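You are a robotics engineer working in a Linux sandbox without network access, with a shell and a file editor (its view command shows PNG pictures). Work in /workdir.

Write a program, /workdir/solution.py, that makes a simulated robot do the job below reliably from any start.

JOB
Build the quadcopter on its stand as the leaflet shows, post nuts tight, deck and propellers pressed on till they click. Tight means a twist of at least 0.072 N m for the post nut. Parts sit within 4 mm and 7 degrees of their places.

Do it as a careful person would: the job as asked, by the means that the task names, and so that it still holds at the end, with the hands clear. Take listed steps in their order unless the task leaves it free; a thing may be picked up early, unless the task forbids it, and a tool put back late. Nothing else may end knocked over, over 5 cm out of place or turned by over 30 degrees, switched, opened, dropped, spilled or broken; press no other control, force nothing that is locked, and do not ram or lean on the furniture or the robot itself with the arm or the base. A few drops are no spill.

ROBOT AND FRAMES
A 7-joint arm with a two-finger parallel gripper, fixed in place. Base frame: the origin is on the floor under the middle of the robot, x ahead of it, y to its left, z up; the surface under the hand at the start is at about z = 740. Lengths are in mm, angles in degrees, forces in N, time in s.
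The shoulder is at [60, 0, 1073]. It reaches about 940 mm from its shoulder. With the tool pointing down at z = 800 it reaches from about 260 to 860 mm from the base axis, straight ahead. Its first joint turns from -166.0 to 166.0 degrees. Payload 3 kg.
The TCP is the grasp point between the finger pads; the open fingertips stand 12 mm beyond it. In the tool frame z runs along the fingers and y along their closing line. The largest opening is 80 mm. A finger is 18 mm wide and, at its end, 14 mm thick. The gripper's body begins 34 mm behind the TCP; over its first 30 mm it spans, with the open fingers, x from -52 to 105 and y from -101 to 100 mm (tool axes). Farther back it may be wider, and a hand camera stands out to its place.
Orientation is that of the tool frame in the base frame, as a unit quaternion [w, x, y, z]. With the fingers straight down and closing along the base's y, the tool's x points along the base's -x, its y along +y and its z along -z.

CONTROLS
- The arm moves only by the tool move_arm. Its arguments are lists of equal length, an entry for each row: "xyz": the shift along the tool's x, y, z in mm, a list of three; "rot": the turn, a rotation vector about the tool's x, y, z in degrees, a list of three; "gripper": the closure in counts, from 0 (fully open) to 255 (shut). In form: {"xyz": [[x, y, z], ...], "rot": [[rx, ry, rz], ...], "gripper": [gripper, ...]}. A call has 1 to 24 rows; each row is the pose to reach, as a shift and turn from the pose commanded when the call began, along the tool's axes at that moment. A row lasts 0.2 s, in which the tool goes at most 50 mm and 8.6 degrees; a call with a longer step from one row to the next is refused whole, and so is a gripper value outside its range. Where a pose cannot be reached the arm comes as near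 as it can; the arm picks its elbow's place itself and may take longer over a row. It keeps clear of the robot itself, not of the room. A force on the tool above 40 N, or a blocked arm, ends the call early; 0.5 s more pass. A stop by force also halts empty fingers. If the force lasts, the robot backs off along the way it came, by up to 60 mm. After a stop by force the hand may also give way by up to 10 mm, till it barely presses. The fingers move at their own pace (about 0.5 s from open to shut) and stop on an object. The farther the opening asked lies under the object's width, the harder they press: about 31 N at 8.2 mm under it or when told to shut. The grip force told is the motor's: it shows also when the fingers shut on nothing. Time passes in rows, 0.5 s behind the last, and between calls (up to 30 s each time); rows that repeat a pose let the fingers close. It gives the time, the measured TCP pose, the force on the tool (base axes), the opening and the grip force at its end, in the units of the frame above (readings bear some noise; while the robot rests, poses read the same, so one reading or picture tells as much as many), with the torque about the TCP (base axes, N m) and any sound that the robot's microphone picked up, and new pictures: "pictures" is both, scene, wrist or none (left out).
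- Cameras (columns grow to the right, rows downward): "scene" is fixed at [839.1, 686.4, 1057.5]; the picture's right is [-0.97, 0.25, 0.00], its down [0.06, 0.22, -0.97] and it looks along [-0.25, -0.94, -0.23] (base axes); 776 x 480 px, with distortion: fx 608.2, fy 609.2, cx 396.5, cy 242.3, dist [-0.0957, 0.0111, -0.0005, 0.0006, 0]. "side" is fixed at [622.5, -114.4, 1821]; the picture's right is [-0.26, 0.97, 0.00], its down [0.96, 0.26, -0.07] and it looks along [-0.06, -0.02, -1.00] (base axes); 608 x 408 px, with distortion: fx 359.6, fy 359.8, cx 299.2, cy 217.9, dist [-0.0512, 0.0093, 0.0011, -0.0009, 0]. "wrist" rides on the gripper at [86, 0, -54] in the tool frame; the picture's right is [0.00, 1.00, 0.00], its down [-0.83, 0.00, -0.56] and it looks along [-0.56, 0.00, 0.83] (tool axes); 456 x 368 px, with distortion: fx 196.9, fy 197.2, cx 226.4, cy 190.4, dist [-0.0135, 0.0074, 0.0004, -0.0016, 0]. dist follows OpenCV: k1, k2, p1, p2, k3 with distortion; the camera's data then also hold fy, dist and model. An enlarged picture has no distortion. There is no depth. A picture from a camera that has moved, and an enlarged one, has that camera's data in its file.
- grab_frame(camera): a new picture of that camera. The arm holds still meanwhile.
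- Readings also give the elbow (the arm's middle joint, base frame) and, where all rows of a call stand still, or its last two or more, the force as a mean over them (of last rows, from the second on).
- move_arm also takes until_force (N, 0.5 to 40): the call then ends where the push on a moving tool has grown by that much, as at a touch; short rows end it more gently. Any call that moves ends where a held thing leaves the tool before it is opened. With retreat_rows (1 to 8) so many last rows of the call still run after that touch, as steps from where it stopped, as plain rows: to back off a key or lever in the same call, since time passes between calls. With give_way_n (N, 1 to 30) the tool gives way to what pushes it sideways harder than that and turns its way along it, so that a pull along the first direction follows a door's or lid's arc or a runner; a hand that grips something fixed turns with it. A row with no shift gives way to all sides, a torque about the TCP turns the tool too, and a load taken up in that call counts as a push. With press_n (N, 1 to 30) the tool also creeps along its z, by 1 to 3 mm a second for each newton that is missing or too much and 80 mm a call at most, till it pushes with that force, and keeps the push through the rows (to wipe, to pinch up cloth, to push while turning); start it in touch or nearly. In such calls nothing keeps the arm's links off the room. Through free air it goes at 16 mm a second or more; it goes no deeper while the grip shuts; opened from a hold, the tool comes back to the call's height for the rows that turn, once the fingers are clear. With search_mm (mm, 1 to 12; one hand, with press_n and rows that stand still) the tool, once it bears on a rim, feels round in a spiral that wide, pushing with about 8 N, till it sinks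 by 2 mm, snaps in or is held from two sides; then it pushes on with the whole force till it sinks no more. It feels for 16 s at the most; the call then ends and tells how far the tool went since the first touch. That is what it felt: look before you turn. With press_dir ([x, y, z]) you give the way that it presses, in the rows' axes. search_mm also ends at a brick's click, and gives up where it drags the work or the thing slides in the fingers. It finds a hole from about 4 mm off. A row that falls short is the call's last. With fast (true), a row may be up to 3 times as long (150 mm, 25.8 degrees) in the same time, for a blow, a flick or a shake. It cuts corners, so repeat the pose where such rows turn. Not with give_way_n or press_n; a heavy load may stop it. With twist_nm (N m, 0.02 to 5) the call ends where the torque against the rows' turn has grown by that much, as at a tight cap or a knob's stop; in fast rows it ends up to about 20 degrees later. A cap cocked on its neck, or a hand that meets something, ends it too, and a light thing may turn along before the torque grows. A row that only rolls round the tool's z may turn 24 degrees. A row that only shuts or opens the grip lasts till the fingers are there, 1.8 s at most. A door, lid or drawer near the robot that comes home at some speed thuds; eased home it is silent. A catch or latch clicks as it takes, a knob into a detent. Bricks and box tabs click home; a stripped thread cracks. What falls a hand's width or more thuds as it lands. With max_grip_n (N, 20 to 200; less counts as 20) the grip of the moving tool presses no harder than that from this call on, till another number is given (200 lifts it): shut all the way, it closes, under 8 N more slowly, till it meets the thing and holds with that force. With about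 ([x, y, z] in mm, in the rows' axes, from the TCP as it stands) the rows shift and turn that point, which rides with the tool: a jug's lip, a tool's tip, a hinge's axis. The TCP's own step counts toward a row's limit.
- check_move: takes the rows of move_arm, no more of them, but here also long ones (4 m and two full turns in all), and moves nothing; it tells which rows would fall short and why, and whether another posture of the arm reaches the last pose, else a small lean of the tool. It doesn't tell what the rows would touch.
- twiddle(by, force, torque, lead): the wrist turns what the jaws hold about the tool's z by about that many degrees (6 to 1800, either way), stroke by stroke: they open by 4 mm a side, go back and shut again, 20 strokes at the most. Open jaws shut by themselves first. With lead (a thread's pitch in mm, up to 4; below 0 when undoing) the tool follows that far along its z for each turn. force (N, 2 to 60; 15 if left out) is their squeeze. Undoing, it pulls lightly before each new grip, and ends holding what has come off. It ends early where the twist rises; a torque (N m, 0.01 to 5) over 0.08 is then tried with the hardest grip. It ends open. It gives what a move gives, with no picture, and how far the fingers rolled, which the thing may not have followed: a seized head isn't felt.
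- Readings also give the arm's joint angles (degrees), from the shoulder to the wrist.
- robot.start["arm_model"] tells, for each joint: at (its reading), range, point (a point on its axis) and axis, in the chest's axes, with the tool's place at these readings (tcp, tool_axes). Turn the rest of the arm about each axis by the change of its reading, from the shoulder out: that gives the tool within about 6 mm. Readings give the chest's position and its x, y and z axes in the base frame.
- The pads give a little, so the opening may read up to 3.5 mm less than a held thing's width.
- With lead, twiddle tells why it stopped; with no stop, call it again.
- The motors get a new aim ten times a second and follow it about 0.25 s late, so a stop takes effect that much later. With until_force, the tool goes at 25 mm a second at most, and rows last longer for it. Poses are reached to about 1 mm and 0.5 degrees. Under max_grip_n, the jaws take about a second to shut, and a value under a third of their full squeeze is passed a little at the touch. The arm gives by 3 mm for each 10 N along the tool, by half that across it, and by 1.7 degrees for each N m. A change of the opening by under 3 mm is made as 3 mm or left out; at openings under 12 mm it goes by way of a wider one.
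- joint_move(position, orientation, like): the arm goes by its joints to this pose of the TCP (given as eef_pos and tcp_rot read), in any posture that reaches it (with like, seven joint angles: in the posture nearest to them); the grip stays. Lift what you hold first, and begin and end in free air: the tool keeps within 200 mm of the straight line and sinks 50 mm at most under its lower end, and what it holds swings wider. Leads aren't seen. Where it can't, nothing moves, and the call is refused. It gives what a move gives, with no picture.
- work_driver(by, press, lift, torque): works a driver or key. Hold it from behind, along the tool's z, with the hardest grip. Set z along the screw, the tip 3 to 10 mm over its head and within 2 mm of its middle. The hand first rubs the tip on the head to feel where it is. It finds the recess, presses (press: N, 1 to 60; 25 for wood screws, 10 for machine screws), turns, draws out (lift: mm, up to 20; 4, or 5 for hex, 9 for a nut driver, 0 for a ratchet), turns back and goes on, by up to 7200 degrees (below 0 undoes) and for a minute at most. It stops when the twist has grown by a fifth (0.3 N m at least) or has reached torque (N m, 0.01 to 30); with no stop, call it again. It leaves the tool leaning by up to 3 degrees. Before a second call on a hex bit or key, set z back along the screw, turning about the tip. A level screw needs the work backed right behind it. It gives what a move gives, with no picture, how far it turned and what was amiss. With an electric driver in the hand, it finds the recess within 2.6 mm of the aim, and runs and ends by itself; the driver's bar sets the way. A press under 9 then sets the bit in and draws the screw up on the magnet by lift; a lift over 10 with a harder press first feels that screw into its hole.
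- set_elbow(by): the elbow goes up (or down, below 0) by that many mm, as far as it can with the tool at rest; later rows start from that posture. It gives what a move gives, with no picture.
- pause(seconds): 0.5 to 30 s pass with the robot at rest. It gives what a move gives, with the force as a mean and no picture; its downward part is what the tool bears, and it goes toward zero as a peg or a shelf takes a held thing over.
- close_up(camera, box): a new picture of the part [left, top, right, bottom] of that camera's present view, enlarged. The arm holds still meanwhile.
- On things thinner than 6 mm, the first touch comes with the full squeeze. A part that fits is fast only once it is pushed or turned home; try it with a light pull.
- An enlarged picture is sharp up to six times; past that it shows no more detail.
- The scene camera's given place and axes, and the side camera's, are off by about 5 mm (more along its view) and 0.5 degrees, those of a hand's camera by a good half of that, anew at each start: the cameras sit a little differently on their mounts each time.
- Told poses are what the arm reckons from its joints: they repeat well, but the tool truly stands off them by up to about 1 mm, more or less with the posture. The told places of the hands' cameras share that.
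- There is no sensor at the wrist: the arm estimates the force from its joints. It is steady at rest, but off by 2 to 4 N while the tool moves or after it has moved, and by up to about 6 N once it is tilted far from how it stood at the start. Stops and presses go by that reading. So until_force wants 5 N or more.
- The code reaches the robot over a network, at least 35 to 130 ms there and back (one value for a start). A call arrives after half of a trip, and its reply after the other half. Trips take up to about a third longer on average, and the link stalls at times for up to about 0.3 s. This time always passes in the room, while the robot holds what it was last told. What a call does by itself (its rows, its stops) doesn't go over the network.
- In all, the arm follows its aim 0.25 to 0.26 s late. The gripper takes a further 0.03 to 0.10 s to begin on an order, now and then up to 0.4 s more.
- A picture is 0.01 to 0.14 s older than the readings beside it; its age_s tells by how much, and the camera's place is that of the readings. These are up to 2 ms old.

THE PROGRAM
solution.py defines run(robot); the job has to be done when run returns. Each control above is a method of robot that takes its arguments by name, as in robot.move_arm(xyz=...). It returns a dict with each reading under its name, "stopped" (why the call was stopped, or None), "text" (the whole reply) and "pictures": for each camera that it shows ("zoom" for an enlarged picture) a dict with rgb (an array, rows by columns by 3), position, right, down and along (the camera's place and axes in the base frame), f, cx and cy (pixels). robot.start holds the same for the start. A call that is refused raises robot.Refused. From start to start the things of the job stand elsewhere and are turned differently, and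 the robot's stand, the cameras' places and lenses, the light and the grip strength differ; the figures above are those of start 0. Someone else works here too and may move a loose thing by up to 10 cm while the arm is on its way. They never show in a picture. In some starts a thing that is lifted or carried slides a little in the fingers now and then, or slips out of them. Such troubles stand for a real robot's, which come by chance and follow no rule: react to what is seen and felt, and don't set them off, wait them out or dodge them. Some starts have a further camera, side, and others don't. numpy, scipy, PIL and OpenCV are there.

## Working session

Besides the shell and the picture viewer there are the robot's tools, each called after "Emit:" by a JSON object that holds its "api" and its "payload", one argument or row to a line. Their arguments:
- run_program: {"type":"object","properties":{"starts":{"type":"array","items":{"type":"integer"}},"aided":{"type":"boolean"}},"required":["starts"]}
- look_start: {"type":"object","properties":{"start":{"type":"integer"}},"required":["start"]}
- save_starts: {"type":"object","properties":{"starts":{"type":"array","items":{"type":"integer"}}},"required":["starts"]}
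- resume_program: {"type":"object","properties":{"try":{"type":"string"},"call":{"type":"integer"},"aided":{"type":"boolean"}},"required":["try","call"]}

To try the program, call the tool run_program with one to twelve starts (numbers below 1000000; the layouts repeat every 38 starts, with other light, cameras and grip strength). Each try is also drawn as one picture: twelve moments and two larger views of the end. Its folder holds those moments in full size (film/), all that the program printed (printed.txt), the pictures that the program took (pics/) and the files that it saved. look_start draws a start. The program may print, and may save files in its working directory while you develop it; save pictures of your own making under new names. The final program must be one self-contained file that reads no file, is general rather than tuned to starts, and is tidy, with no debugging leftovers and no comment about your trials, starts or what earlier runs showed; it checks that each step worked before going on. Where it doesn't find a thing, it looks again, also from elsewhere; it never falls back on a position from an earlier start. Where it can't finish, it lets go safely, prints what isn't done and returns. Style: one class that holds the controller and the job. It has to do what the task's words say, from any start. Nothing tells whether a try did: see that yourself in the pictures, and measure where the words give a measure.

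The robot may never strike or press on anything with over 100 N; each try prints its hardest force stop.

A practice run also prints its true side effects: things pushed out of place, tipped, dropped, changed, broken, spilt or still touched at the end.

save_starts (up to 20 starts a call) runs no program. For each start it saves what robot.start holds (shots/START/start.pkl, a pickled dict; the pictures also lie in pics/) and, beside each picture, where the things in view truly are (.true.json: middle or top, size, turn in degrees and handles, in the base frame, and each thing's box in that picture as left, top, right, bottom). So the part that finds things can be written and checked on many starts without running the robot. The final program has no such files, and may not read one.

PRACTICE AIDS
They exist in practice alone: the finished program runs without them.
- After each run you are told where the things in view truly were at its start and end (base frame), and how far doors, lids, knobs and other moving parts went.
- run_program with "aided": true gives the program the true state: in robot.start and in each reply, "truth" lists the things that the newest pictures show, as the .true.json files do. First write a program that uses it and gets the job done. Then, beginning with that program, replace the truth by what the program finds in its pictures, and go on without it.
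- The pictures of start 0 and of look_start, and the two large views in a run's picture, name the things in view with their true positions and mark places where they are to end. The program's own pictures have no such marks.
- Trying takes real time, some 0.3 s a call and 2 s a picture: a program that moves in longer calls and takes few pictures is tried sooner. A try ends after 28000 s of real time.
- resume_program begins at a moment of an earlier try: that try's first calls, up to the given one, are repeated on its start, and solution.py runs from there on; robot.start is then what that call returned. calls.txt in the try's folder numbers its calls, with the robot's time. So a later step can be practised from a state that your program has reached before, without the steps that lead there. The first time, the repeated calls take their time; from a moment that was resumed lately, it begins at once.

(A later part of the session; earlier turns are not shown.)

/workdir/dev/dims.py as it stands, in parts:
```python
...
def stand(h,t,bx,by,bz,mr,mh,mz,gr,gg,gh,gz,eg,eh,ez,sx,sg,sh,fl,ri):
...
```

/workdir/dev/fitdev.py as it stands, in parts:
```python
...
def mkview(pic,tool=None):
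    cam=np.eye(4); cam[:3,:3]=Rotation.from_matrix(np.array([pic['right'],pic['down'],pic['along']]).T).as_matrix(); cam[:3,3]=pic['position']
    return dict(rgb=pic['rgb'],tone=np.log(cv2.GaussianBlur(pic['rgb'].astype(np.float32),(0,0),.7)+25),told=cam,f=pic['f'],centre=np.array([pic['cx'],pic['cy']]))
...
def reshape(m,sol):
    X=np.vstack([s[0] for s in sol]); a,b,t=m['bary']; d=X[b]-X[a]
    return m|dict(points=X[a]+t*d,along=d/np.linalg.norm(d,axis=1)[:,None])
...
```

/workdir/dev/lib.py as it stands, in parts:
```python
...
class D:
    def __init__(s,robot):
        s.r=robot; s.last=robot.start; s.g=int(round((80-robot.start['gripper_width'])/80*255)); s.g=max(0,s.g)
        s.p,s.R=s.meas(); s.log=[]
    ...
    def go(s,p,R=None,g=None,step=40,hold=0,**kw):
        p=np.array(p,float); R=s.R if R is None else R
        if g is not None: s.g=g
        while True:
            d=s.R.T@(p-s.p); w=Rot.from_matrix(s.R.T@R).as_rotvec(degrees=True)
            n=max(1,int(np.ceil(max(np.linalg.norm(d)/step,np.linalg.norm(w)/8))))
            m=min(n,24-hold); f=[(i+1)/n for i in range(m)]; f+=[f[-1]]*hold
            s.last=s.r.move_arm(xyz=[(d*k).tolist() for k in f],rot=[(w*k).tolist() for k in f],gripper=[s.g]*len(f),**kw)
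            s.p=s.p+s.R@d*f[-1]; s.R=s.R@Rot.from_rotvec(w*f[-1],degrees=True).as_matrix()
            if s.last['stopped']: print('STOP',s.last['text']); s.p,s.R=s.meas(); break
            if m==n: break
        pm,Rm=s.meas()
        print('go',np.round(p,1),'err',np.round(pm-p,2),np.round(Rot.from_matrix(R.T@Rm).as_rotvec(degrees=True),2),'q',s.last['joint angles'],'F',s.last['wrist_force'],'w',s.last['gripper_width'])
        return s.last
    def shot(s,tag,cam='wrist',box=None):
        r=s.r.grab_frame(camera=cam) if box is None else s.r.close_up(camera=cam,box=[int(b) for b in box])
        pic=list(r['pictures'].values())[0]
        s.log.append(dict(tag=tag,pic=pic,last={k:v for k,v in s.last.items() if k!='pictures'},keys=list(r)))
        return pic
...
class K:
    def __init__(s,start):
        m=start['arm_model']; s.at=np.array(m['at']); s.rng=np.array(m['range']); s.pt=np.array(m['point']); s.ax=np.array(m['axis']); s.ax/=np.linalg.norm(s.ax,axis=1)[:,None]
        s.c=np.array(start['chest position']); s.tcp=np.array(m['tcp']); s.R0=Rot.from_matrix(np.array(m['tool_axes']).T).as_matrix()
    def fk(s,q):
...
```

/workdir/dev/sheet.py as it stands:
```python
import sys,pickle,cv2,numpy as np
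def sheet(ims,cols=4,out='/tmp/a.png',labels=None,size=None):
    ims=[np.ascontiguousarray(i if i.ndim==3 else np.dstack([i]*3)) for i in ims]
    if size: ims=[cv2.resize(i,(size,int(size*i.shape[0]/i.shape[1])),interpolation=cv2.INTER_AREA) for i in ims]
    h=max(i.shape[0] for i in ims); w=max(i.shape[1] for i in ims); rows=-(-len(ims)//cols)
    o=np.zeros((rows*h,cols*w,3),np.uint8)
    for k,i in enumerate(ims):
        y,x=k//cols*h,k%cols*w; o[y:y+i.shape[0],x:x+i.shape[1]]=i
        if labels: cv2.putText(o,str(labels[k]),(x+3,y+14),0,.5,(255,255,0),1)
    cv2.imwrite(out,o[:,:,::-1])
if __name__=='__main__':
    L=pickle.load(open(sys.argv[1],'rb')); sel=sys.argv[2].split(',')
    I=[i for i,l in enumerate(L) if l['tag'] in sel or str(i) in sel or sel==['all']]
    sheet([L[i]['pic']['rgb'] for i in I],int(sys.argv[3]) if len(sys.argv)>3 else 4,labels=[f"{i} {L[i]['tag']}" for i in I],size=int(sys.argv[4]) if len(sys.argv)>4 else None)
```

```bash
cd /workdir
cat > dev/p1.py <<'EOF'
"""Builds the quadcopter on its stand, step by step as the leaflet shows.

The hand camera finds the parts by colour and measures them by fitting the edges of
simple solid models to enlarged pictures. Lengths are in mm, angles in degrees.
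"""
import itertools

import cv2
import numpy as np
from scipy.spatial import ConvexHull
from scipy.spatial.transform import Rotation


# ---------------------------------------------------------------- poses

def pose(x=0.0, y=0.0, z=0.0, yaw=0.0, pitch=0.0, roll=0.0):
    """A 4 x 4 pose from a place and three turns."""
    T = np.eye(4)
    T[:3, :3] = Rotation.from_euler("ZYX", [yaw, pitch, roll], degrees=True).as_matrix()
    T[:3, 3] = x, y, z
    return T


def nudge(step):
    """A pose from a shift and a rotation vector."""
    T = np.eye(4)
    T[:3, :3] = cv2.Rodrigues(np.radians(np.asarray(step[3:6], float)))[0]
    T[:3, 3] = step[:3]
    return T


def step_of(T):
    """The shift and rotation vector of a pose."""
    return np.r_[T[:3, 3], Rotation.from_matrix(T[:3, :3]).as_rotvec(degrees=True)]


def raised(T, height):
    return pose(z=height) @ T


def apply(T, points):
    return np.asarray(points, float) @ T[:3, :3].T + T[:3, 3]


def yaw_of(T):
    """The heading of a pose, read from its y axis."""
    return np.degrees(np.arctan2(-T[0, 1], T[1, 1]))


def slant_of(direction):
    """The angle between a direction and the vertical."""
    return np.degrees(np.arctan2(np.hypot(direction[0], direction[1]), abs(direction[2])))


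def wrap(angle):
    return (angle + 180.0) % 360.0 - 180.0


def project(view, points):
    """Pixels of points that are given in the camera's axes."""
    return points[..., :2] / np.maximum(points[..., 2:], 1.0) * view["f"] + view["centre"]


inv, norm = np.linalg.inv, np.linalg.norm


# ---------------------------------------------------------------- shapes: lists of (corners, colour) of convex solids

def prism(outline, z0, z1, colour):
    return [(np.array([(x, y, z) for x, y in outline for z in (z0, z1)], float), colour)]


def box(x0, x1, y0, y1, z0, z1, colour):
    return prism([(x0, y0), (x1, y0), (x1, y1), (x0, y1)], z0, z1, colour)


def slab(half_x, half_y, z0, z1, colour, x=0.0, y=0.0):
    return box(x - half_x, x + half_x, y - half_y, y + half_y, z0, z1, colour)


def lathe(profile, colour, x=0.0, y=0.0):
    """A round solid from (radius, z) pairs."""
    turn = np.radians(np.arange(0, 360, 18))
    return [(np.array([(x + r * np.cos(a), y + r * np.sin(a), z) for r, z in profile for a in turn]), colour)]


def disc(radius, z, colour, x=0.0, y=0.0):
    """A flat round mark, such as the mouth of a hole."""
    return lathe([(radius, z), (radius, z + 0.04)], colour, x, y)


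def bar(section, half_length, colour):
    """A bar along y from its (x, z) section."""
    return [(np.array([(x, y, z) for x, z in section for y in (-half_length, half_length)], float), colour)]


def guide(gap, thickness, half_length, z0, z1, colour):
    """An upright wall at x = gap whose top flares outward."""
    far, knee = gap + thickness, z1 - 3.2
    return (bar([(gap, z0), (far, z0), (far, knee), (gap, knee)], half_length, colour)
            + bar([(gap, knee), (far, knee), (gap + 1.9 + min(thickness, 3), z1), (gap + 1.9, z1)],
                  half_length, colour))


def rounded(half_x, half_y, z0, z1, radius, colour, all_round=True):
    """A box with round upright edges, or with all edges round."""
    turn = np.radians(np.arange(0, 91, 22.5))
    points = []
    for lean in turn if all_round else [0.0]:
        r, drop = radius * np.cos(lean), radius * (1 - np.sin(lean)) * all_round
        points += [(sx * (half_x - radius + r * np.cos(a)), sy * (half_y - radius + r * np.sin(a)), z)
                   for a in turn for sx in (-1, 1) for sy in (-1, 1) for z in (z0 + drop, z1 - drop)]
    return [(np.unique(np.round(points, 6), axis=0), colour)]


def moved(T, solids):
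    return [(apply(T, points), colour) for points, colour in solids]


def around(yaws, solids):
    return [solid for yaw in yaws for solid in moved(pose(yaw=yaw), solids)]


ENDS, SIDES, QUARTERS = (0, 180), (90, 270), (0, 90, 180, 270)


def stand_shape():
    shape = slab(101.7, 101.7, 0, 7, "wood") + slab(57.8, 16.8, 7, 19, "wood")
    cradle = {colour: slab(11.7, 11.7, 7, 22, colour, x=113.2)
              + moved(pose(x=84), around(SIDES, guide(7.8, 3, 4.9, 7, 28.5, colour))) for colour in ("red", "grey")}
    shape += around((45, 315), cradle["red"]) + around((135, 225), cradle["grey"])
    shape += around(ENDS, guide(62.4, 3, 7.9, 7, 26, "wood"))
    return shape + around(ENDS, moved(pose(x=52), around(SIDES, guide(28.6, 3, 4.9, 7, 26, "wood"))))


def plate_shape():
    pocket = around(ENDS, guide(9.9, 1.9, 13.5, 3, 9, "teal")) + around(SIDES, guide(9.9, 1.9, 9.9, 3, 11.2, "teal"))
    return (rounded(61.85, 27.9, 0, 3, 5, "black", False) + moved(pose(x=48), pocket)
            + slab(9.95, 9.95, 3, 4.5, "green", x=-50.1) + slab(4, 4, 4.5, 5.1, "black", x=-50.1)
            + around(QUARTERS, lathe([(2.05, 3), (2.05, 18), (1.1, 19.2)], None, 20, 20)
                     + lathe([(1.45, 3), (1.45, 6.8), (0.85, 7.8)], None, 10, 10)))


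def arm_shape(colour):
    return (box(-49.3, 54.8, -6.95, 6.95, 0, 4.1, "black") + disc(1.95, 4.1, None, -44.1) + disc(2.35, 4.1, None, -29.9)
            + slab(7, 7.1, 0, 6.1, colour) + lathe([(14, 0), (14, 4.1)], "black", 54.9)
            + lathe([(13.6, 6), (13.6, 20.3), (12.35, 21.8)], colour, 54.9)
            + lathe([(1.95, 21.8), (1.95, 29.3), (1, 30.8)], None, 54.9))


def power_shape():
    return (slab(26.95, 26.95, 0, 2.9, "blue") + slab(9, 9, 2.9, 4.7, None)
            + around(QUARTERS, disc(4.3, 2.9, None, 20, 20) + disc(2.4, 2.9, None, 20, 20)))


def autopilot_shape():
    return (slab(26.9, 26.9, 0, 3, "green") + slab(7, 7, 3, 4, "black", x=-6) + box(-26, -19, -12, 12, 3, 6.1, "white")
            + prism([(25.2, 0), (12.8, 11.4), (12.8, -11.4)], 3, 3.04, "white") + box(3.8, 12.8, -4.2, 4.2, 3, 3.04, "white")
            + around(QUARTERS, lathe([(4.55, 3), (4.55, 6.75)], "black", 20, 20) + disc(2.4, 6.75, None, 20, 20)))


def deck_shape():
    return (slab(33.8, 25.95, 0, 3.5, "teal") + around(QUARTERS, disc(2.6, 3.5, None, 20, 20))
            + around(ENDS, guide(30.3, 1.4, 16.4, 3.5, 15.6, "teal"))
            + around(SIDES, guide(13.5, 1.4, 31, 3.5, 15.6, "teal")))


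def nut_shape():
    return (lathe([(6.5, 0), (7, 0.5), (7, 15.4), (6.5, 15.9)], "brass") + moved(pose(roll=180), disc(2, 0, None))
            + lathe([(1.8, 15.9), (1.8, 26.8), (0.8, 28.1)], None))


def camera_shape():
    return (rounded(9.55, 9.55, 0, 21.9, 1.5, "white")
            + moved(pose(z=14.4, pitch=90), lathe([(6.4, 9.5), (6.4, 17.5), (5.4, 18.5)], "black")))


def battery_shape():
    return rounded(29.7, 13.1, 0, 25.9, 2.5, "brass") + slab(25.9, 9.9, 25.9, 25.94, "label")


def propeller_shape(colour, hand):
    sections = [[(r, side * half, 6.1 + hand * side * half * twist + face) for side in (-1, 1) for face in (-0.4, 0.4)]
                for r, half, twist in [(6.5, 3.3, 0.45), (20, 6.1, 0.55), (35, 7.7, 0.42), (48, 6.9, 0.3),
                                       (57, 5.2, 0.22), (63.3, 1.8, 0.16)]]
    blade = [(np.array(a + b), colour) for a, b in zip(sections, sections[1:])]
    return lathe([(7, 0), (7, 11.4), (5.7, 13.6)], colour) + around(ENDS, blade)


def finger_shape(opening):
    """Both fingers, in the tool's axes."""
    finger = (bar([(0, -6), (14, -6), (14, 12), (0, 12)], 9, None)
              + bar([(7, -6), (14, -6), (26, -24), (26, -34), (15, -34), (15, -20)], 10.5, None))
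    return around(SIDES, moved(pose(x=opening / 2), finger))


def crossing(planes, points, rays, margin=0.0):
    """Where rays from points enter and leave a convex solid that is grown by a margin."""
    rate = rays @ planes[:, :3].T
    t = (margin - points @ planes[:, :3].T - planes[:, 3]) / np.where(np.abs(rate) < 1e-9, 1e-9, rate)
    return np.where(rate <= -1e-9, t, -1e9).max(1), np.where(rate > -1e-9, t, 1e9).min(1)


def planes_of(solids):
    return [np.unique(np.round(ConvexHull(points).equations, 5), axis=0) for points, _ in solids]


def hidden(hulls, points, eye, margin):
    """Which points an eye cannot see behind some solids."""
    covered = np.zeros(len(points), bool)
    for planes in hulls:
        enter, leave = crossing(planes, points, eye - points, margin)
        covered |= np.maximum(enter, 0) < np.minimum(leave, 1)
    return covered


def edges_of(solids, spacing):
    """Points along the edges of a shape, with the edges' directions and their two faces."""
    rows = []
    for points, _ in solids:
        hull = ConvexHull(points)
        mark = np.ptp(points, axis=0).min() < 0.1
        for i, (corners, neighbours) in enumerate(zip(hull.simplices, hull.neighbors)):
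            for k, j in enumerate(neighbours):
                n1, n2 = hull.equations[i, :3], hull.equations[j, :3]
                a, b = points[np.delete(corners, k)]
                length = norm(b - a)
                if j < i or n1 @ n2 > 0.9999 or length < 0.2:
                    continue
                count = max(1, round(length / spacing))
                rows += [[*(a + t * (b - a)), *((b - a) / length), *n1, *n2, length / count / spacing / (1 + mark)]
                         for t in (np.arange(count) + 0.5) / count]
    rows = np.array(rows)
    return {"points": rows[:, :3], "along": rows[:, 3:6], "n1": rows[:, 6:9], "n2": rows[:, 9:12], "weight": rows[:, 12]}


def skin_of(solids, cell):
    """A shape from above, on a grid: its top points, their colours, and a ring of points just outside it."""
    corners = np.vstack([points for points, _ in solids])
    xs, ys = (np.arange(corners[:, k].min() - 4.5 * cell, corners[:, k].max() + 5 * cell, cell) for k in (0, 1))
    grid = np.array([(x, y, 0.0) for x in xs for y in ys])
    top, colours = np.full(len(grid), -1e9), np.full(len(grid), None)
    for planes, (_, colour) in zip(planes_of(solids), solids):
        enter, leave = crossing(planes, grid, np.array([[0.0, 0.0, 1.0]]))
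        over = (enter < leave) & (leave > top - 0.01)
        top[over], colours[over] = leave[over], colour
    inside = top > -1e9
    away = cv2.distanceTransform((~inside).reshape(len(xs), -1).astype(np.uint8), cv2.DIST_L2, 3).ravel()
    grid[:, 2] = np.where(inside, top, np.median(top[inside]))
    return grid[inside], colours[inside], grid[(away > 1.8) & (away < 3.2)]


def model_of(solids, spacing=1.5):
    """All that the vision and the tests for room need to know of a shape."""
    model = edges_of(solids, spacing)
    thick = [solid for solid in solids if np.ptp(solid[0], axis=0).min() > 0.1]
    cloud = np.vstack([skin_of(thick, 2 * spacing)[0], model["points"]])
    cloud = cloud[np.unique(np.floor(cloud / (1.5 * spacing)), axis=0, return_index=True)[1]]
    return {**model, "solids": solids, "hulls": planes_of(thick), "cloud": cloud,
            "corners": np.vstack([points for points, _ in solids])}


def pattern_of(solids, cell):
    """Points at which a shape shows its colours from above, and points beside it that should not show them."""
    points, colours, ring = skin_of(solids, cell)
    names = sorted({c for c in colours if c}, key=lambda name: -np.sum(colours == name))
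    groups = {name: points[colours == name] for name in names}
    weights = np.array([len(group) for group in groups.values()]) ** 0.5
    others = np.vstack([ring, points[colours != names[0]]])
    depth = norm(groups[names[0]][:, None, :2] - others[None, :, :2], axis=2).min(1)
    mixed = np.random.default_rng(0).permutation
    return {"groups": {name: mixed(group)[:70] for name, group in groups.items()}, "weights": weights / weights.sum(),
            "ring": mixed(ring)[:70], "anchor": groups[names[0]][depth.argmax()], "cell": cell}
EOF
cat > dev/p2.py <<'EOF'


# ---------------------------------------------------------------- the robot and the kit

TABLE = 740.0
DOWN = pose(pitch=180)
MAT_COLOUR = np.array([130.0, 152.0, 170.0])

# Ranges of hue, saturation and value once the picture is balanced on the blue mat.
COLOURS = {
    "red": [((345, 373), (0.45, 1), (45, 999))],
    "orange": [((13, 32), (0.6, 1), (100, 999))],
    "brass": [((32, 58), (0.64, 1), (45, 999))],
    "wood": [((24, 50), (0.28, 0.64), (70, 999))],
    "green": [((105, 163), (0.27, 1), (35, 999))],
    "teal": [((165, 197), (0.4, 1), (35, 999))],
    "blue": [((214, 250), (0.4, 1), (45, 999))],
    "mat": [((190, 228), (0.12, 0.4), (95, 999))],
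    "white": [((0, 360), (0, 0.11), (135, 999)), ((0, 120), (0, 0.2), (135, 999))],
    "grey": [((0, 360), (0, 0.25), (45, 135))],
    "black": [((0, 360), (0, 0.26), (0, 108)), ((0, 360), (0, 1), (0, 34))],
    "label": [((0, 360), (0, 0.3), (0, 999))],
}

# The hand without its fingers, as boxes (x0, x1, y0, y1, z0, z1) in the tool's axes.
HAND = np.array([(-24, 24, -102, 102, -60, -34), (-32, 32, -104, 104, -115, -50), (-53, -24, -21, 21, -90, -44),
                 (70, 108, -16, 16, -90, -49), (24, 80, -8, 8, -105, -62), (-50, 50, -50, 50, -270, -100),
                 (-88, 0, -88, 45, -160, -108)], float)

SHAPES = {"plate": plate_shape(), "red arm": arm_shape("red"), "black arm": arm_shape("black"),
          "power board": power_shape(), "nut": nut_shape(), "camera": camera_shape(), "autopilot": autopilot_shape(),
          "deck": deck_shape(), "battery": battery_shape(), "white propeller": propeller_shape("white", -1),
          "orange propeller": propeller_shape("orange", 1)}
COUNTS = {"red arm": 2, "black arm": 2, "nut": 4, "white propeller": 2, "orange propeller": 2}
# How a loose part lies, relative to a spot on the table.
LYING = {"nut": pose(z=7, pitch=90) @ pose(z=-8), "power board": pose(z=10), "autopilot": pose(z=10)}


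class Setback(Exception):
    """A step did not work out."""


class QuadcopterBuilder:
    """The controller of the arm and its camera, and the job."""

    def __init__(self, robot):
        self.robot = robot
        start = robot.start
        self.note(start)
        self.opening = 80.0
        arm = start["arm_model"]
        self.arm = {key: np.array(arm[key], float) for key in ("at", "range", "point", "axis")}
        self.arm["axis"] /= norm(self.arm["axis"], axis=1)[:, None]
        self.arm["point"] += start["chest position"]
        self.arm["tool"] = self.frame(np.add(arm["tcp"], start["chest position"]), arm["tool_axes"])
        self.shoulder = self.arm["point"][0]
        wide = start["pictures"]["wrist"]
        self.wide = {"f": wide["f"], "centre": np.array([wide["cx"], wide["cy"]]), "size": wide["rgb"].shape[1::-1]}
        self.eye = inv(self.tool) @ self.frame(wide["position"], [wide[k] for k in ("right", "down", "along")])
        self.mount = np.eye(4)
        self.gains = np.ones(3)
        self.models = {kind: model_of(shape) for kind, shape in SHAPES.items()}
        self.models["stand"] = model_of(stand_shape(), 3.0)
        self.patterns = {kind: pattern_of(moved(LYING.get(kind, np.eye(4)), shape), 2.0) for kind, shape in SHAPES.items()}
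        self.patterns["stand"] = pattern_of(stand_shape(), 5.0)
        self.stand = None
        self.table = TABLE
        self.scenery = np.zeros((0, 3))
        self.loose = []
        self.built = []
        self.held = None

    # ------------------------------------------------------------ kinematics

    @staticmethod
    def frame(position, axes):
        T = np.eye(4)
        T[:3, :3], T[:3, 3] = Rotation.from_matrix(np.array(axes, float).T).as_matrix(), position
        return T

    def forward(self, joints):
        """The tool's pose, and a point and the axis of each joint."""
        T, points, axes = np.eye(4), [], []
        for point, axis, angle in zip(self.arm["point"], self.arm["axis"], np.radians(joints - self.arm["at"])):
            points.append(apply(T, point))
            axes.append(T[:3, :3] @ axis)
            turn = np.eye(4)
            turn[:3, :3] = cv2.Rodrigues(axis * angle)[0]
            turn[:3, 3] = point - turn[:3, :3] @ point
            T = T @ turn
        return T @ self.arm["tool"], np.array(points), np.array(axes)

    def bearing(self, point):
        return np.degrees(np.arctan2(point[1] - self.shoulder[1], point[0] - self.shoulder[0]))

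    def posture(self, goal, seed=None):
        """Joint angles with the elbow up that reach a pose and keep off the joints' limits, or None."""
        low, high = (self.arm["range"] + np.array([8, 6, 8, 12, 12, 8, 10])[:, None] * (1, -1)).T
        middle, free = (low[6] + high[6]) / 2, [0, 1, 3, 4, 5, 6]
        bearing = self.bearing(apply(goal, (0, 0, -200)))
        joints = np.array([bearing, 20, 0, 110, 0, 50, bearing - yaw_of(goal)]) if seed is None else seed.copy()
        for _ in range(25):
            T, points, axes = self.forward(joints)
            miss = np.r_[goal[:3, 3] - T[:3, 3], 300 * cv2.Rodrigues(goal[:3, :3] @ T[:3, :3].T)[0].ravel()]
            if norm(miss) < 0.3:
                if seed is None:
                    joints[6] = middle + wrap(joints[6] - middle)
                return joints if np.all((joints > low) & (joints < high)) else None
            J = np.c_[np.cross(axes, T[:3, 3] - points), 300 * axes].T[:, free]
            step = np.degrees(np.linalg.solve(J.T @ J + 100 * np.eye(6), J.T @ miss))
            joints[free] += step * min(1.0, 25 / np.abs(step).max())
        return None

    # ------------------------------------------------------------ room for the hand

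    def obstacles(self, but=None):
        """Points on everything that the hand must keep off."""
        clouds = [self.scenery] + [apply(thing["pose"], self.models[thing["kind"]]["cloud"])
                                   for thing in self.loose + self.built if thing is not but]
        if self.stand is not None:
            clouds.append(apply(self.stand, self.models["stand"]["cloud"]))
        return np.vstack(clouds)

    def room(self, tool, opening, cloud, carried=False, fingers=True):
        """The gap between the hand at a pose and the nearest of some points; below zero where they meet."""
        half = opening / 2
        boxes = [HAND]
        if fingers:
            for y0, y1, x, z0, z1 in ((0, 14, 9, -34, 12), (0, 20, 10.5, -34, -6), (0, 26, 10.5, -34, -14)):
                boxes.append([(-x, x, half + y0, half + y1, z0, z1), (-x, x, -half - y1, -half - y0, z0, z1)])
        if carried and self.held:
            corners = apply(self.held["pose"], self.models[self.held["kind"]]["corners"])
            boxes.append([np.c_[corners.min(0), corners.max(0)].ravel()])
        boxes = np.vstack(boxes).reshape(-1, 3, 2)
        local = apply(inv(tool), cloud)
        local = local[(local[:, 2] < boxes[:, 2, 1].max() + 50) & (np.abs(local[:, :2]) < 160).all(1)]
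        gap = 50.0
        for sides in boxes if len(local) else []:
            beyond = np.maximum(sides[:, 0] - local, local - sides[:, 1])
            gap = min(gap, (norm(np.maximum(beyond, 0), axis=1) + np.minimum(beyond.max(1), 0)).min())
        body = np.array([corner for sides in HAND.reshape(-1, 3, 2) for corner in itertools.product(*sides)])
        return min(gap, apply(tool, body)[:, 2].min() - self.table)

    # ------------------------------------------------------------ motion

    def note(self, reply):
        """Keep the readings of a reply."""
        w, x, y, z = reply["tcp_rot"]
        self.tool = self.frame(reply["eef_pos"], Rotation.from_quat([x, y, z, w]).as_matrix().T)
        self.joints = np.array(reply["joint angles"], float)
        self.width = reply["gripper_width"]
        self.force = np.array(reply["wrist_force"], float)
        return reply

    def rows(self, steps, **options):
        """One call of move_arm, through shifts and turns in the tool's axes."""
        closure = int(round(np.clip(255 * (1 - self.opening / 80), 0, 255)))
        return self.note(self.robot.move_arm(xyz=[[float(v) for v in step[:3]] for step in steps],
                                             rot=[[float(v) for v in step[3:]] for step in steps],
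                                             gripper=[closure] * len(steps), **options))

    def glide(self, goal, stride=35.0, **options):
        """Go to a pose along a straight line. With a force limit the move may end at a touch."""
        while True:
            step = step_of(inv(self.tool) @ goal)
            count = int(max(norm(step[:3]) / stride, norm(step[3:]) / 7)) + 1
            reply = self.rows([step * (k + 1) / count for k in range(min(count, 24))], **options)
            if reply["stopped"] and "until_force" not in options:
                raise Setback("a move was stopped: " + reply["stopped"])
            if count <= 24 or reply["stopped"]:
                return reply

    def settle(self, goal, within=0.25):
        """Go to a pose and take out what is left of the error."""
        for _ in range(4):
            self.glide(goal, 20.0)
            miss = step_of(inv(self.tool) @ goal)
            if norm(miss[:3]) < within and norm(miss[3:]) < within:
                return
        if norm(miss[:3]) > 2 or norm(miss[3:]) > 2:
            raise Setback("the arm does not reach a pose")

    def jaws(self, opening):
        if opening != self.opening:
            self.opening = opening
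            self.rows([np.zeros(6)] * 4)

    def swing(self, joints):
        """Go to a posture by the joints, in pieces that each stay near a straight line."""
        first = self.joints.copy()
        pieces = int(np.abs(joints - first)[:6].max() / 50) + 1
        for k in range(1, pieces + 1):
            aim = first + (joints - first) * k / pieces
            T = self.forward(aim)[0]
            x, y, z, w = Rotation.from_matrix(T[:3, :3]).as_quat()
            try:
                reply = self.note(self.robot.joint_move(position=T[:3, 3].tolist(), orientation=[w, x, y, z],
                                                        like=aim.tolist()))
            except self.robot.Refused as why:
                raise Setback(f"a move was refused: {why}")
            if reply["stopped"]:
                raise Setback("a move was stopped: " + reply["stopped"])

    def travel(self, goal):
        """Go to a pose in free air, by the lowest way that clears everything."""
        cloud = self.obstacles()
        for level in (0, 110, 170, 250, 330):
            start, end = (raised(T, max(0, self.table + level - T[2, 3])) for T in (self.tool, goal))
            first, last = self.posture(start, self.joints), self.posture(end)
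            if last is None:
                continue
            first = self.joints if first is None else first
            count = int(np.abs(last - first).max() / 6) + 3
            if all(self.room(self.forward(joints)[0], self.width, cloud, carried=True) > 22
                   for joints in np.linspace(first, last, count)):
                if start[2, 3] > self.tool[2, 3] + 1:
                    self.glide(start)
                self.swing(last)
                if end[2, 3] > goal[2, 3] + 1:
                    self.glide(goal)
                return
        raise Setback("no clear way to a pose")

    # ------------------------------------------------------------ pictures

    def shoot(self, points=None, margin=0.0):
        """An enlarged picture from the hand camera of the space around some points, or of its whole view."""
        size = np.array(self.wide["size"], float)
        middle, half = size / 2, size / 2
        if points is not None:
            local = apply(inv(self.tool @ self.eye @ self.mount), np.atleast_2d(points))
            pixels, spread = project(self.wide, local), margin * self.wide["f"] / np.maximum(local[:, 2:], 30)
            low, high = np.clip((pixels - spread).min(0), 0, size), np.clip((pixels + spread).max(0), 0, size)
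            half = size / 2 * max(((high - low) / size).max(), 1 / 6)
            middle = np.clip((low + high) / 2, half, size - half)
        corners = [int(v) for v in (*(middle - half), *(middle + half))]
        picture = self.robot.close_up(camera="wrist", box=corners)["pictures"]["zoom"]
        told = self.frame(picture["position"], [picture[k] for k in ("right", "down", "along")])
        smooth = cv2.GaussianBlur(picture["rgb"].astype(np.float32), (0, 0), 0.7)
        return {"smooth": smooth, "tone": np.log(smooth + 25), "told": told, "f": picture["f"], "masks": {},
                "centre": np.array([picture["cx"], picture["cy"]]), "tool": self.tool, "width": self.width}

    def viewpoint(self, point, distance, yaw, slant, lean=0.0):
        """The tool pose from which the camera sees a point at a distance and slant, with the tool leaning so."""
        tool = pose(yaw=yaw, pitch=lean) @ DOWN
        sight = apply(pose(yaw=yaw, pitch=-slant), (0, 0, -distance))
        tool[:3, 3] = np.asarray(point) - sight - tool[:3, :3] @ self.eye[:3, 3]
        return tool

    def look_down(self, point, distance, aims):
        """Bring the camera over a point, by the nearest of the given (slant, lean) aims that has room."""
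        cloud = self.obstacles()
        choices = [self.viewpoint(point, distance, yaw_of(self.tool) + turn, slant, lean)
                   for slant, lean in aims for turn in sorted(range(-180, 180, 30), key=abs)]
        for tool in choices:
            if self.room(tool, self.width, cloud, carried=True) > 25 and self.posture(tool) is not None:
                return self.travel(tool)
        raise Setback("no place to look from")

    def balance(self, views):
        """Set the colour gains so that the blue mat has its known colour."""
        pixels = np.vstack([view["smooth"][::3, ::3].reshape(-1, 3) for view in views]) + 1
        red, green, blue = pixels.T
        mat = (blue > 1.12 * red) & (blue < 1.7 * red) & (blue > 1.03 * green) & (green > 1.05 * red) & (blue > 95)
        if mat.mean() > 0.03:
            self.gains = MAT_COLOUR / np.median(pixels[mat], axis=0)
            for view in views:
                view["masks"] = {}

    def mask(self, view, colour):
        """Where a picture shows a colour; never on the fingers."""
        masks = view["masks"]
        if not masks:
            masks["hsv"] = cv2.cvtColor((view["smooth"] * self.gains).astype(np.float32), cv2.COLOR_RGB2HSV)
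            masks["fingers"] = np.zeros(view["smooth"].shape[:2], np.uint8)
            for points, _ in finger_shape(view["width"]) if not view.get("holding") else []:
                outline = project(view, apply(inv(view["told"] @ self.mount) @ view["tool"], points))
                cv2.fillConvexPoly(masks["fingers"], cv2.convexHull(outline.astype(np.int32)), 1)
        if colour not in masks:
            hue, saturation, value = cv2.split(masks["hsv"])
            found = np.zeros(hue.shape, bool)
            for (h0, h1), (s0, s1), (v0, v1) in COLOURS[colour]:
                found |= ((hue - h0) % 360 <= h1 - h0) & (saturation >= s0) & (saturation <= s1) & (value >= v0) & (value <= v1)
            masks[colour] = cv2.GaussianBlur((found & (masks["fingers"] == 0)).astype(np.float32), (0, 0), 0.8)
        return masks[colour]

    def ground(self, view, pixels, height):
        """Where the rays of some pixels meet a level plane."""
        camera = view["told"] @ self.mount
        rays = np.c_[(pixels - view["centre"]) / view["f"], np.ones(len(pixels))] @ camera[:3, :3].T
        return camera[:3, 3] + rays * ((height - camera[2, 3]) / np.minimum(rays[:, 2], -0.05))[:, None]

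    # ------------------------------------------------------------ finding by colour

    def likeness(self, pattern, view, spots, level, count=70):
        """How well a pattern fits a picture at spots (x, y of its anchor, and yaw), from 0 to 1."""
        world = inv(view["told"] @ self.mount).astype(np.float32)
        spots = np.asarray(spots, np.float32)
        cos, sin = np.cos(np.radians(spots[:, 2:])), np.sin(np.radians(spots[:, 2:]))

        def share(points, image):
            x, y, z = (points[:count] - (*pattern["anchor"][:2], -level)).astype(np.float32).T
            X, Y = spots[:, :1] + cos * x - sin * y, spots[:, 1:2] + sin * x + cos * y
            u, v, w = (row[0] * X + row[1] * Y + (row[2] * z + row[3]) for row in world[:3])
            scale = np.float32(view["f"]) / np.maximum(w, 1)
            u, v = u * scale + np.float32(view["centre"][0]), v * scale + np.float32(view["centre"][1])
            return np.concatenate([cv2.remap(image, u[k:k + 30000], v[k:k + 30000], cv2.INTER_LINEAR).mean(1)
                                   for k in range(0, len(u), 30000)])

        inside = sum(weight * share(points, self.mask(view, colour))
                     for weight, (colour, points) in zip(pattern["weights"], pattern["groups"].items()))
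        return inside * (1 - share(pattern["ring"], self.mask(view, next(iter(pattern["groups"])))))

    def spot(self, name, view, allowed=None, most=4, level=None):
        """The best places of a pattern in a picture, as (likeness, pose on the table)."""
        pattern, level = self.patterns[name], self.table if level is None else level
        cell, anchor = pattern["cell"], pattern["anchor"]
        rows, columns = np.nonzero(self.mask(view, next(iter(pattern["groups"]))) > 0.6)
        places = self.ground(view, np.c_[columns, rows], level + anchor[2])
        if allowed is not None:
            places = places[allowed(places)]
        places = np.unique(np.round(places[:, :2] / (1.7 * cell)), axis=0) * 1.7 * cell
        if not len(places):
            return []
        spots = np.c_[np.repeat(places, 45, axis=0), np.tile(np.arange(0, 360, 8), len(places))]
        spots = spots[np.argsort(-self.likeness(pattern, view, spots, level, 12))[:4000]]
        spots = spots[np.argsort(-self.likeness(pattern, view, spots, level))]
        moves = np.array(list(itertools.product((0, -1, 1), repeat=3))) * (cell, cell, 4)
        middle = np.vstack(list(pattern["groups"].values())).mean(0) - anchor
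        found = []
        while len(spots) and len(found) < most:
            best = spots[0]
            for size in (1, 1, 0.5, 0.5, 0.25):
                scores = self.likeness(pattern, view, best + size * moves, level)
                best = best + size * moves[scores.argmax()]
            found.append((float(scores.max()), pose(*best[:2], level, best[2]) @ pose(-anchor[0], -anchor[1])))
            middles = spots[:, 0] + 1j * spots[:, 1] + complex(*middle[:2]) * np.exp(1j * np.radians(spots[:, 2]))
            spots = spots[np.abs(middles - middles[0]) > 8 * cell]
        return sorted(found, key=lambda item: -item[0])

    # ------------------------------------------------------------ measuring by edges

    def visible(self, model, T, view, blockers=()):
        """The edge points of a model that a picture should show. Blockers are (model, pose) pairs."""
        camera = view["told"] @ self.mount
        local = inv(camera) @ T
        points, eye = model["points"], inv(local)[:3, 3]
        front1, front2 = (np.sum(model[key] * (eye - points), axis=1) > 0 for key in ("n1", "n2"))
        crease = np.sum(model["n1"] * model["n2"], axis=1) < 0.87
        pixels = project(view, apply(local, points))
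        framed = ((pixels > 4) & (pixels < np.array(view["tone"].shape[1::-1]) - 5)).all(1)
        index = np.flatnonzero(((front1 != front2) | (front1 & crease)) & framed)
        index = index[~hidden(model["hulls"], points[index], eye, -0.12)]
        screens = [(planes_of(finger_shape(view["width"] + 1.6)), view["tool"], 0.7)]
        for hulls, place, margin in screens + [(other["hulls"], place, -0.12) for other, place in blockers]:
            back = inv(place)
            index = index[~hidden(hulls, apply(back @ T, points[index]), apply(back, camera[:3, 3]), margin)]
        return index

    @staticmethod
    def nearest_edges(view, pixels, across, reach):
        """For each pixel, the offset along a direction to the most likely edge, and that edge's strength."""
        offsets = np.arange(-np.ceil(reach) - 2, np.ceil(reach) + 2.5)
        line = pixels[:, None] + offsets[None, :, None] * across[:, None]
        along = across[:, None, ::-1] * (1, -1)
        profile = sum(cv2.remap(view["tone"], (line + k * along).astype(np.float32), None, cv2.INTER_LINEAR,
                                borderMode=cv2.BORDER_REPLICATE) for k in (-1.5, 0, 1.5)) / 3
        slope = norm(profile[:, 2:] - profile[:, :-2], axis=2)
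        before, here, after = slope[:, :-2], slope[:, 1:-1], slope[:, 2:]
        strength = here * ((here >= before) & (here > after))
        best = np.arange(len(pixels)), (np.sqrt(strength) * np.exp(-(offsets[2:-2] / reach) ** 2)).argmax(1)
        bend = np.minimum(before[best] - 2 * here[best] + after[best], -1e-6)
        return offsets[2:-2][best[1]] + np.clip((before[best] - after[best]) / bend / 2, -0.5, 0.5), strength[best]

    def fit(self, model, T, views, slack, reaches=(2, 1.3, 0.8, 0.5, 0.35), blockers=(), calibrate=False):
        """Fit a model's pose to the edges in pictures, within reaches that shrink from pass to pass.

        slack tells how far the pose may be off along and about its own axes. With calibrate, the camera's
        mount is fitted too. Returns the pose and the share of the model's edges that the pictures show there.
        """
        jobs = [(view, self.visible(model, T, view, blockers)) for view in views]
        jobs = [(view, index) for view, index in jobs if len(index) > 8]
        if not jobs:
            return T, 0.0
        prior = 0.5 / np.maximum(np.r_[slack, (5, 5, 5, 1, 1, 1) if calibrate else ()], 1e-3) ** 2
        total = np.zeros(len(prior))
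        for reach in reaches:
            blocks = []
            for view, index in jobs:
                local = inv(view["told"] @ self.mount) @ T
                points = apply(local, model["points"][index])
                pixels = project(view, points)
                along = project(view, points + 0.1 * model["along"][index] @ local[:3, :3].T) - pixels
                across = along[:, ::-1] * (1, -1) / (norm(along, axis=1)[:, None] + 1e-9)
                scale = view["f"] / np.median(points[:, 2])
                offset, strength = self.nearest_edges(view, pixels, across, max(2.0, reach * scale))
                pull = np.c_[across, -np.sum(across * points[:, :2], axis=1) / points[:, 2]] * view["f"] / points[:, 2:]
                own = pull @ local[:3, :3]
                rates = [own, np.radians(np.cross(model["points"][index], own))]
                rates += [-pull, -np.radians(np.cross(points, pull))] if calibrate else []
                blocks.append((np.hstack(rates) / scale, offset / scale, model["weight"][index],
                               np.clip((strength - 0.03) / 0.15, 0, 1), np.full(len(index), max(0.5 / scale, reach / 4))))
            J, miss, weight, strength, spread = (np.concatenate(column) for column in zip(*blocks))
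            step = np.zeros(len(prior))
            for loose in (2, 2, 1, 1, 1):
                trust = weight * strength / (1 + ((miss - J @ step) / spread / loose) ** 2) ** 2
                step = np.linalg.solve(J.T @ (J * trust[:, None]) + np.diag(prior), J.T @ (trust * miss) - prior * total)
            total += step
            T = T @ nudge(step)
            if calibrate:
                self.mount = self.mount @ nudge(step[6:])
        shown = (np.abs(miss - J @ step) < 2.5 * spread) * np.minimum(2 * strength, 1)
        return T, float(weight @ shown / weight.sum())

    # ------------------------------------------------------------ getting to know the bench

    def find_stand(self):
        """Scan the room from above until the stand shows."""
        self.glide(raised(self.tool, max(0, TABLE + 330 - self.tool[2, 3])))
        first = self.bearing(self.tool[:3, 3])
        bearings = sorted((-65, -25, 15, 55, 95, 135), key=lambda bearing: abs(wrap(bearing - first)))
        for radius, bearing in itertools.product((480, 620), bearings):
            point = apply(pose(*self.shoulder[:2], TABLE, bearing), (radius, 0, 0))
            self.swing(self.posture(self.viewpoint(point, 420, bearing, 10, 18)))
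            view = self.shoot()
            self.balance([view])
            for score, place in self.spot("stand", view, lambda p: norm(p - point, axis=1) < 420, most=1):
                if score < 0.4:
                    continue
                self.look_down(place[:3, 3], 400, [(10, 15), (25, 0)])
                view = self.shoot(place[:3, 3], 200)
                self.balance([view])
                for score, place in self.spot("stand", view, most=1):
                    place, shown = self.fit(self.models["stand"], place, [view], (5, 5, 0, 0, 0, 3), (6, 4, 3, 2, 1.5))
                    if score > 0.5 and shown > 0.5:
                        self.stand = place
                        return [view]
        raise Setback("the stand is not to be seen")

    def calibrate(self, views):
        """See the stand from several sides, and fit its pose together with the camera's mount."""
        model, centre = self.models["stand"], apply(self.stand, (0, 0, 15))
        corners = apply(self.stand, model["corners"])
        for turn, distance, slant, lean in ((-95, 230, 22, 0), (-30, 300, 38, 0), (30, 210, 15, 10), (100, 240, 22, 0),
                                            (185, 220, 20, 0)):
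            tool = self.viewpoint(centre, distance, self.bearing(centre) + turn, slant, lean)
            if self.posture(tool) is not None:
                self.travel(tool)
                views = views + [self.shoot(corners, 6)]
        for reaches in ((5, 4, 3, 2.5, 2, 1.5, 1), (1, 0.7, 0.5, 0.5)):
            self.stand, shown = self.fit(model, self.stand, views, (5, 5, 3, 0.2, 0.2, 3), reaches, calibrate=True)
        if shown < 0.45:
            raise Setback("the stand does not look as it should")
        self.table = self.stand[2, 3]
        return shown

    def overview(self):
        """Pictures from straight above that cover the bench."""
        views = []
        for x, y in ((90, -310), (90, 0), (90, 310), (-160, 310), (-160, 0), (-160, -310)):
            point = apply(self.stand, (x, y, 0))
            self.look_down(point, 390, [(0, 22), (12, 10), (22, 0), (32, 0)])
            views.append(self.shoot(apply(self.stand, [(x + a, y + b, 0) for a in (-170, 170) for b in (-200, 200)])))
        return views
EOF
cat > dev/mk.sh <<'EOF'
#!/bin/bash
cd /workdir/dev; cat p1.py p2.py $(ls p3.py 2>/dev/null) > quad.py
EOF
chmod +x dev/mk.sh; dev/mk.sh
cat > solution.py <<'EOF'
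import sys,time,pickle
sys.path.insert(0,'/workdir/dev')
from quad import *
def slim(v): return {k:(x.astype(np.float16) if k=='smooth' else x) for k,x in v.items() if k not in('tone','masks')}
def run(robot):
    t=time.time(); b=QuadcopterBuilder(robot); t1=time.time()
    v0=b.find_stand(); t2=time.time()
    ov=b.overview(); t3=time.time()
    sh=b.calibrate(v0+ov)
    print('stand',np.round(b.stand[:3,3],1),round(yaw_of(b.stand),1),'mount',step_of(b.mount).round(2),round(sh,2),np.round(np.diff([t,t1,t2,t3,time.time()]),1),b.gains.round(2))
    pickle.dump(dict(views=[slim(v) for v in v0+ov],stand=b.stand,mount=b.mount,gains=b.gains),open('survey.pkl','wb'))
EOF
```

```text
(no output)
```

Emit:
{"api": "run_program", "payload": {
  "starts": [7,16]
}}

```text
start 7: the program ran to its end; ended at 42 s after 28 calls; force stops 0; side effects: none; picture: runs/007_start7/film.png
truly, at the start (base frame, mm): frame plate middle [356.0, 478.0, 749.0], turned 111.0 degrees; red motor arm middle [568.0, 679.0, 755.0], turned -177.0 degrees; red motor arm middle [297.0, 627.0, 755.0], turned 94.0 degrees; black motor arm middle [380.0, 636.0, 755.0], turned -109.0 degrees; black motor arm middle [605.0, 542.0, 755.0], turned 72.0 degrees; power board middle [508.0, 157.0, 752.0], turned -92.0 degrees; autopilot board middle [513.0, 65.0, 753.0], turned 0.0 degrees; flight camera middle [619.0, 334.0, 751.0], turned -110.0 degrees; small battery middle [718.0, -22.0, 753.0], turned 69.0 degrees; post nut middle [323.0, 259.0, 747.0], turned -145.0 degrees; post nut middle [620.0, 52.0, 747.0], turned 171.0 degrees; post nut middle [601.0, 234.0, 747.0], turned -43.0 degrees; post nut middle [568.0, 323.0, 747.0], turned -73.0 degrees; battery deck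 middle [502.0, -27.0, 748.0], turned -174.0 degrees; orange propeller middle [570.0, 13.0, 747.0], turned -91.0 degrees; white propeller middle [358.0, -15.0, 747.0], turned 46.0 degrees
truly, at the end (base frame, mm): frame plate middle [356.0, 478.0, 749.0], turned 111.0 degrees; red motor arm middle [568.0, 679.0, 755.0], turned -177.0 degrees; red motor arm middle [297.0, 627.0, 755.0], turned 94.0 degrees; black motor arm middle [380.0, 636.0, 755.0], turned -109.0 degrees; black motor arm middle [605.0, 542.0, 755.0], turned 72.0 degrees; power board middle [508.0, 157.0, 752.0], turned -92.0 degrees; autopilot board middle [513.0, 65.0, 753.0], turned 0.0 degrees; flight camera middle [619.0, 334.0, 751.0], turned -110.0 degrees; small battery middle [718.0, -22.0, 753.0], turned 69.0 degrees; post nut middle [323.0, 259.0, 747.0], turned -145.0 degrees; post nut middle [620.0, 52.0, 747.0], turned 171.0 degrees; post nut middle [601.0, 234.0, 747.0], turned -43.0 degrees; post nut middle [568.0, 323.0, 747.0], turned -73.0 degrees; battery deck middle [502.0, -27.0, 748.0], turned -174.0 degrees; orange propeller middle [570.0, 13.0, 747.0], turned -91.0 degrees; white propeller middle [358.0, -15.0, 747.0], turned 46.0 degrees
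stand [457.7 336.1 740.4] -90.0 mount [ 1.86 -2.21  0.98 -0.09  0.4   0.02] 0.62 [ 0.5  4.9 15.  12.2] [0.93 0.99 1.04]

start 16: the program ran to its end; ended at 38 s after 28 calls; force stops 0; side effects: none; picture: runs/007_start16/film.png
truly, at the start (base frame, mm): frame plate middle [3.0, 675.0, 749.0], turned -129.0 degrees; red motor arm middle [155.0, 403.0, 755.0], turned 14.0 degrees; red motor arm middle [-17.0, 371.0, 755.0], turned -119.0 degrees; black motor arm middle [311.0, 319.0, 755.0], turned 150.0 degrees; black motor arm middle [115.0, 523.0, 755.0], turned -176.0 degrees; power board middle [500.0, 513.0, 752.0], turned 0.0 degrees; autopilot board middle [578.0, 519.0, 753.0], turned 113.0 degrees; flight camera middle [629.0, 662.0, 751.0], turned 107.0 degrees; small battery middle [388.0, 618.0, 753.0], turned 150.0 degrees; post nut middle [648.0, 302.0, 747.0], turned 57.0 degrees; post nut middle [215.0, 332.0, 747.0], turned 166.0 degrees; post nut middle [452.0, 351.0, 747.0], turned 150.0 degrees; post nut middle [274.0, 617.0, 747.0], turned -117.0 degrees; battery deck middle [482.0, 616.0, 748.0], turned -179.0 degrees; orange propeller middle [615.0, 354.0, 747.0], turned 0.0 degrees; white propeller middle [549.0, 303.0, 747.0], turned -22.0 degrees
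truly, at the end (base frame, mm): frame plate middle [3.0, 675.0, 749.0], turned -129.0 degrees; red motor arm middle [155.0, 403.0, 755.0], turned 14.0 degrees; red motor arm middle [-17.0, 371.0, 755.0], turned -119.0 degrees; black motor arm middle [311.0, 319.0, 755.0], turned 150.0 degrees; black motor arm middle [115.0, 523.0, 755.0], turned -176.0 degrees; power board middle [500.0, 513.0, 752.0], turned 0.0 degrees; autopilot board middle [578.0, 519.0, 753.0], turned 113.0 degrees; flight camera middle [629.0, 662.0, 751.0], turned 107.0 degrees; small battery middle [388.0, 618.0, 753.0], turned 150.0 degrees; post nut middle [648.0, 302.0, 747.0], turned 57.0 degrees; post nut middle [215.0, 332.0, 747.0], turned 166.0 degrees; post nut middle [452.0, 351.0, 747.0], turned 150.0 degrees; post nut middle [274.0, 617.0, 747.0], turned -117.0 degrees; battery deck middle [482.0, 616.0, 748.0], turned -179.0 degrees; orange propeller middle [615.0, 354.0, 747.0], turned 0.0 degrees; white propeller middle [549.0, 303.0, 747.0], turned -22.0 degrees
stand [315.  458.5 740.2] -90.1 mount [ 0.21 -0.94  0.59 -0.04 -0.09  0.22] 0.83 [ 0.5  5.1 12.1 11.1] [1.07 1.11 1.19]
```

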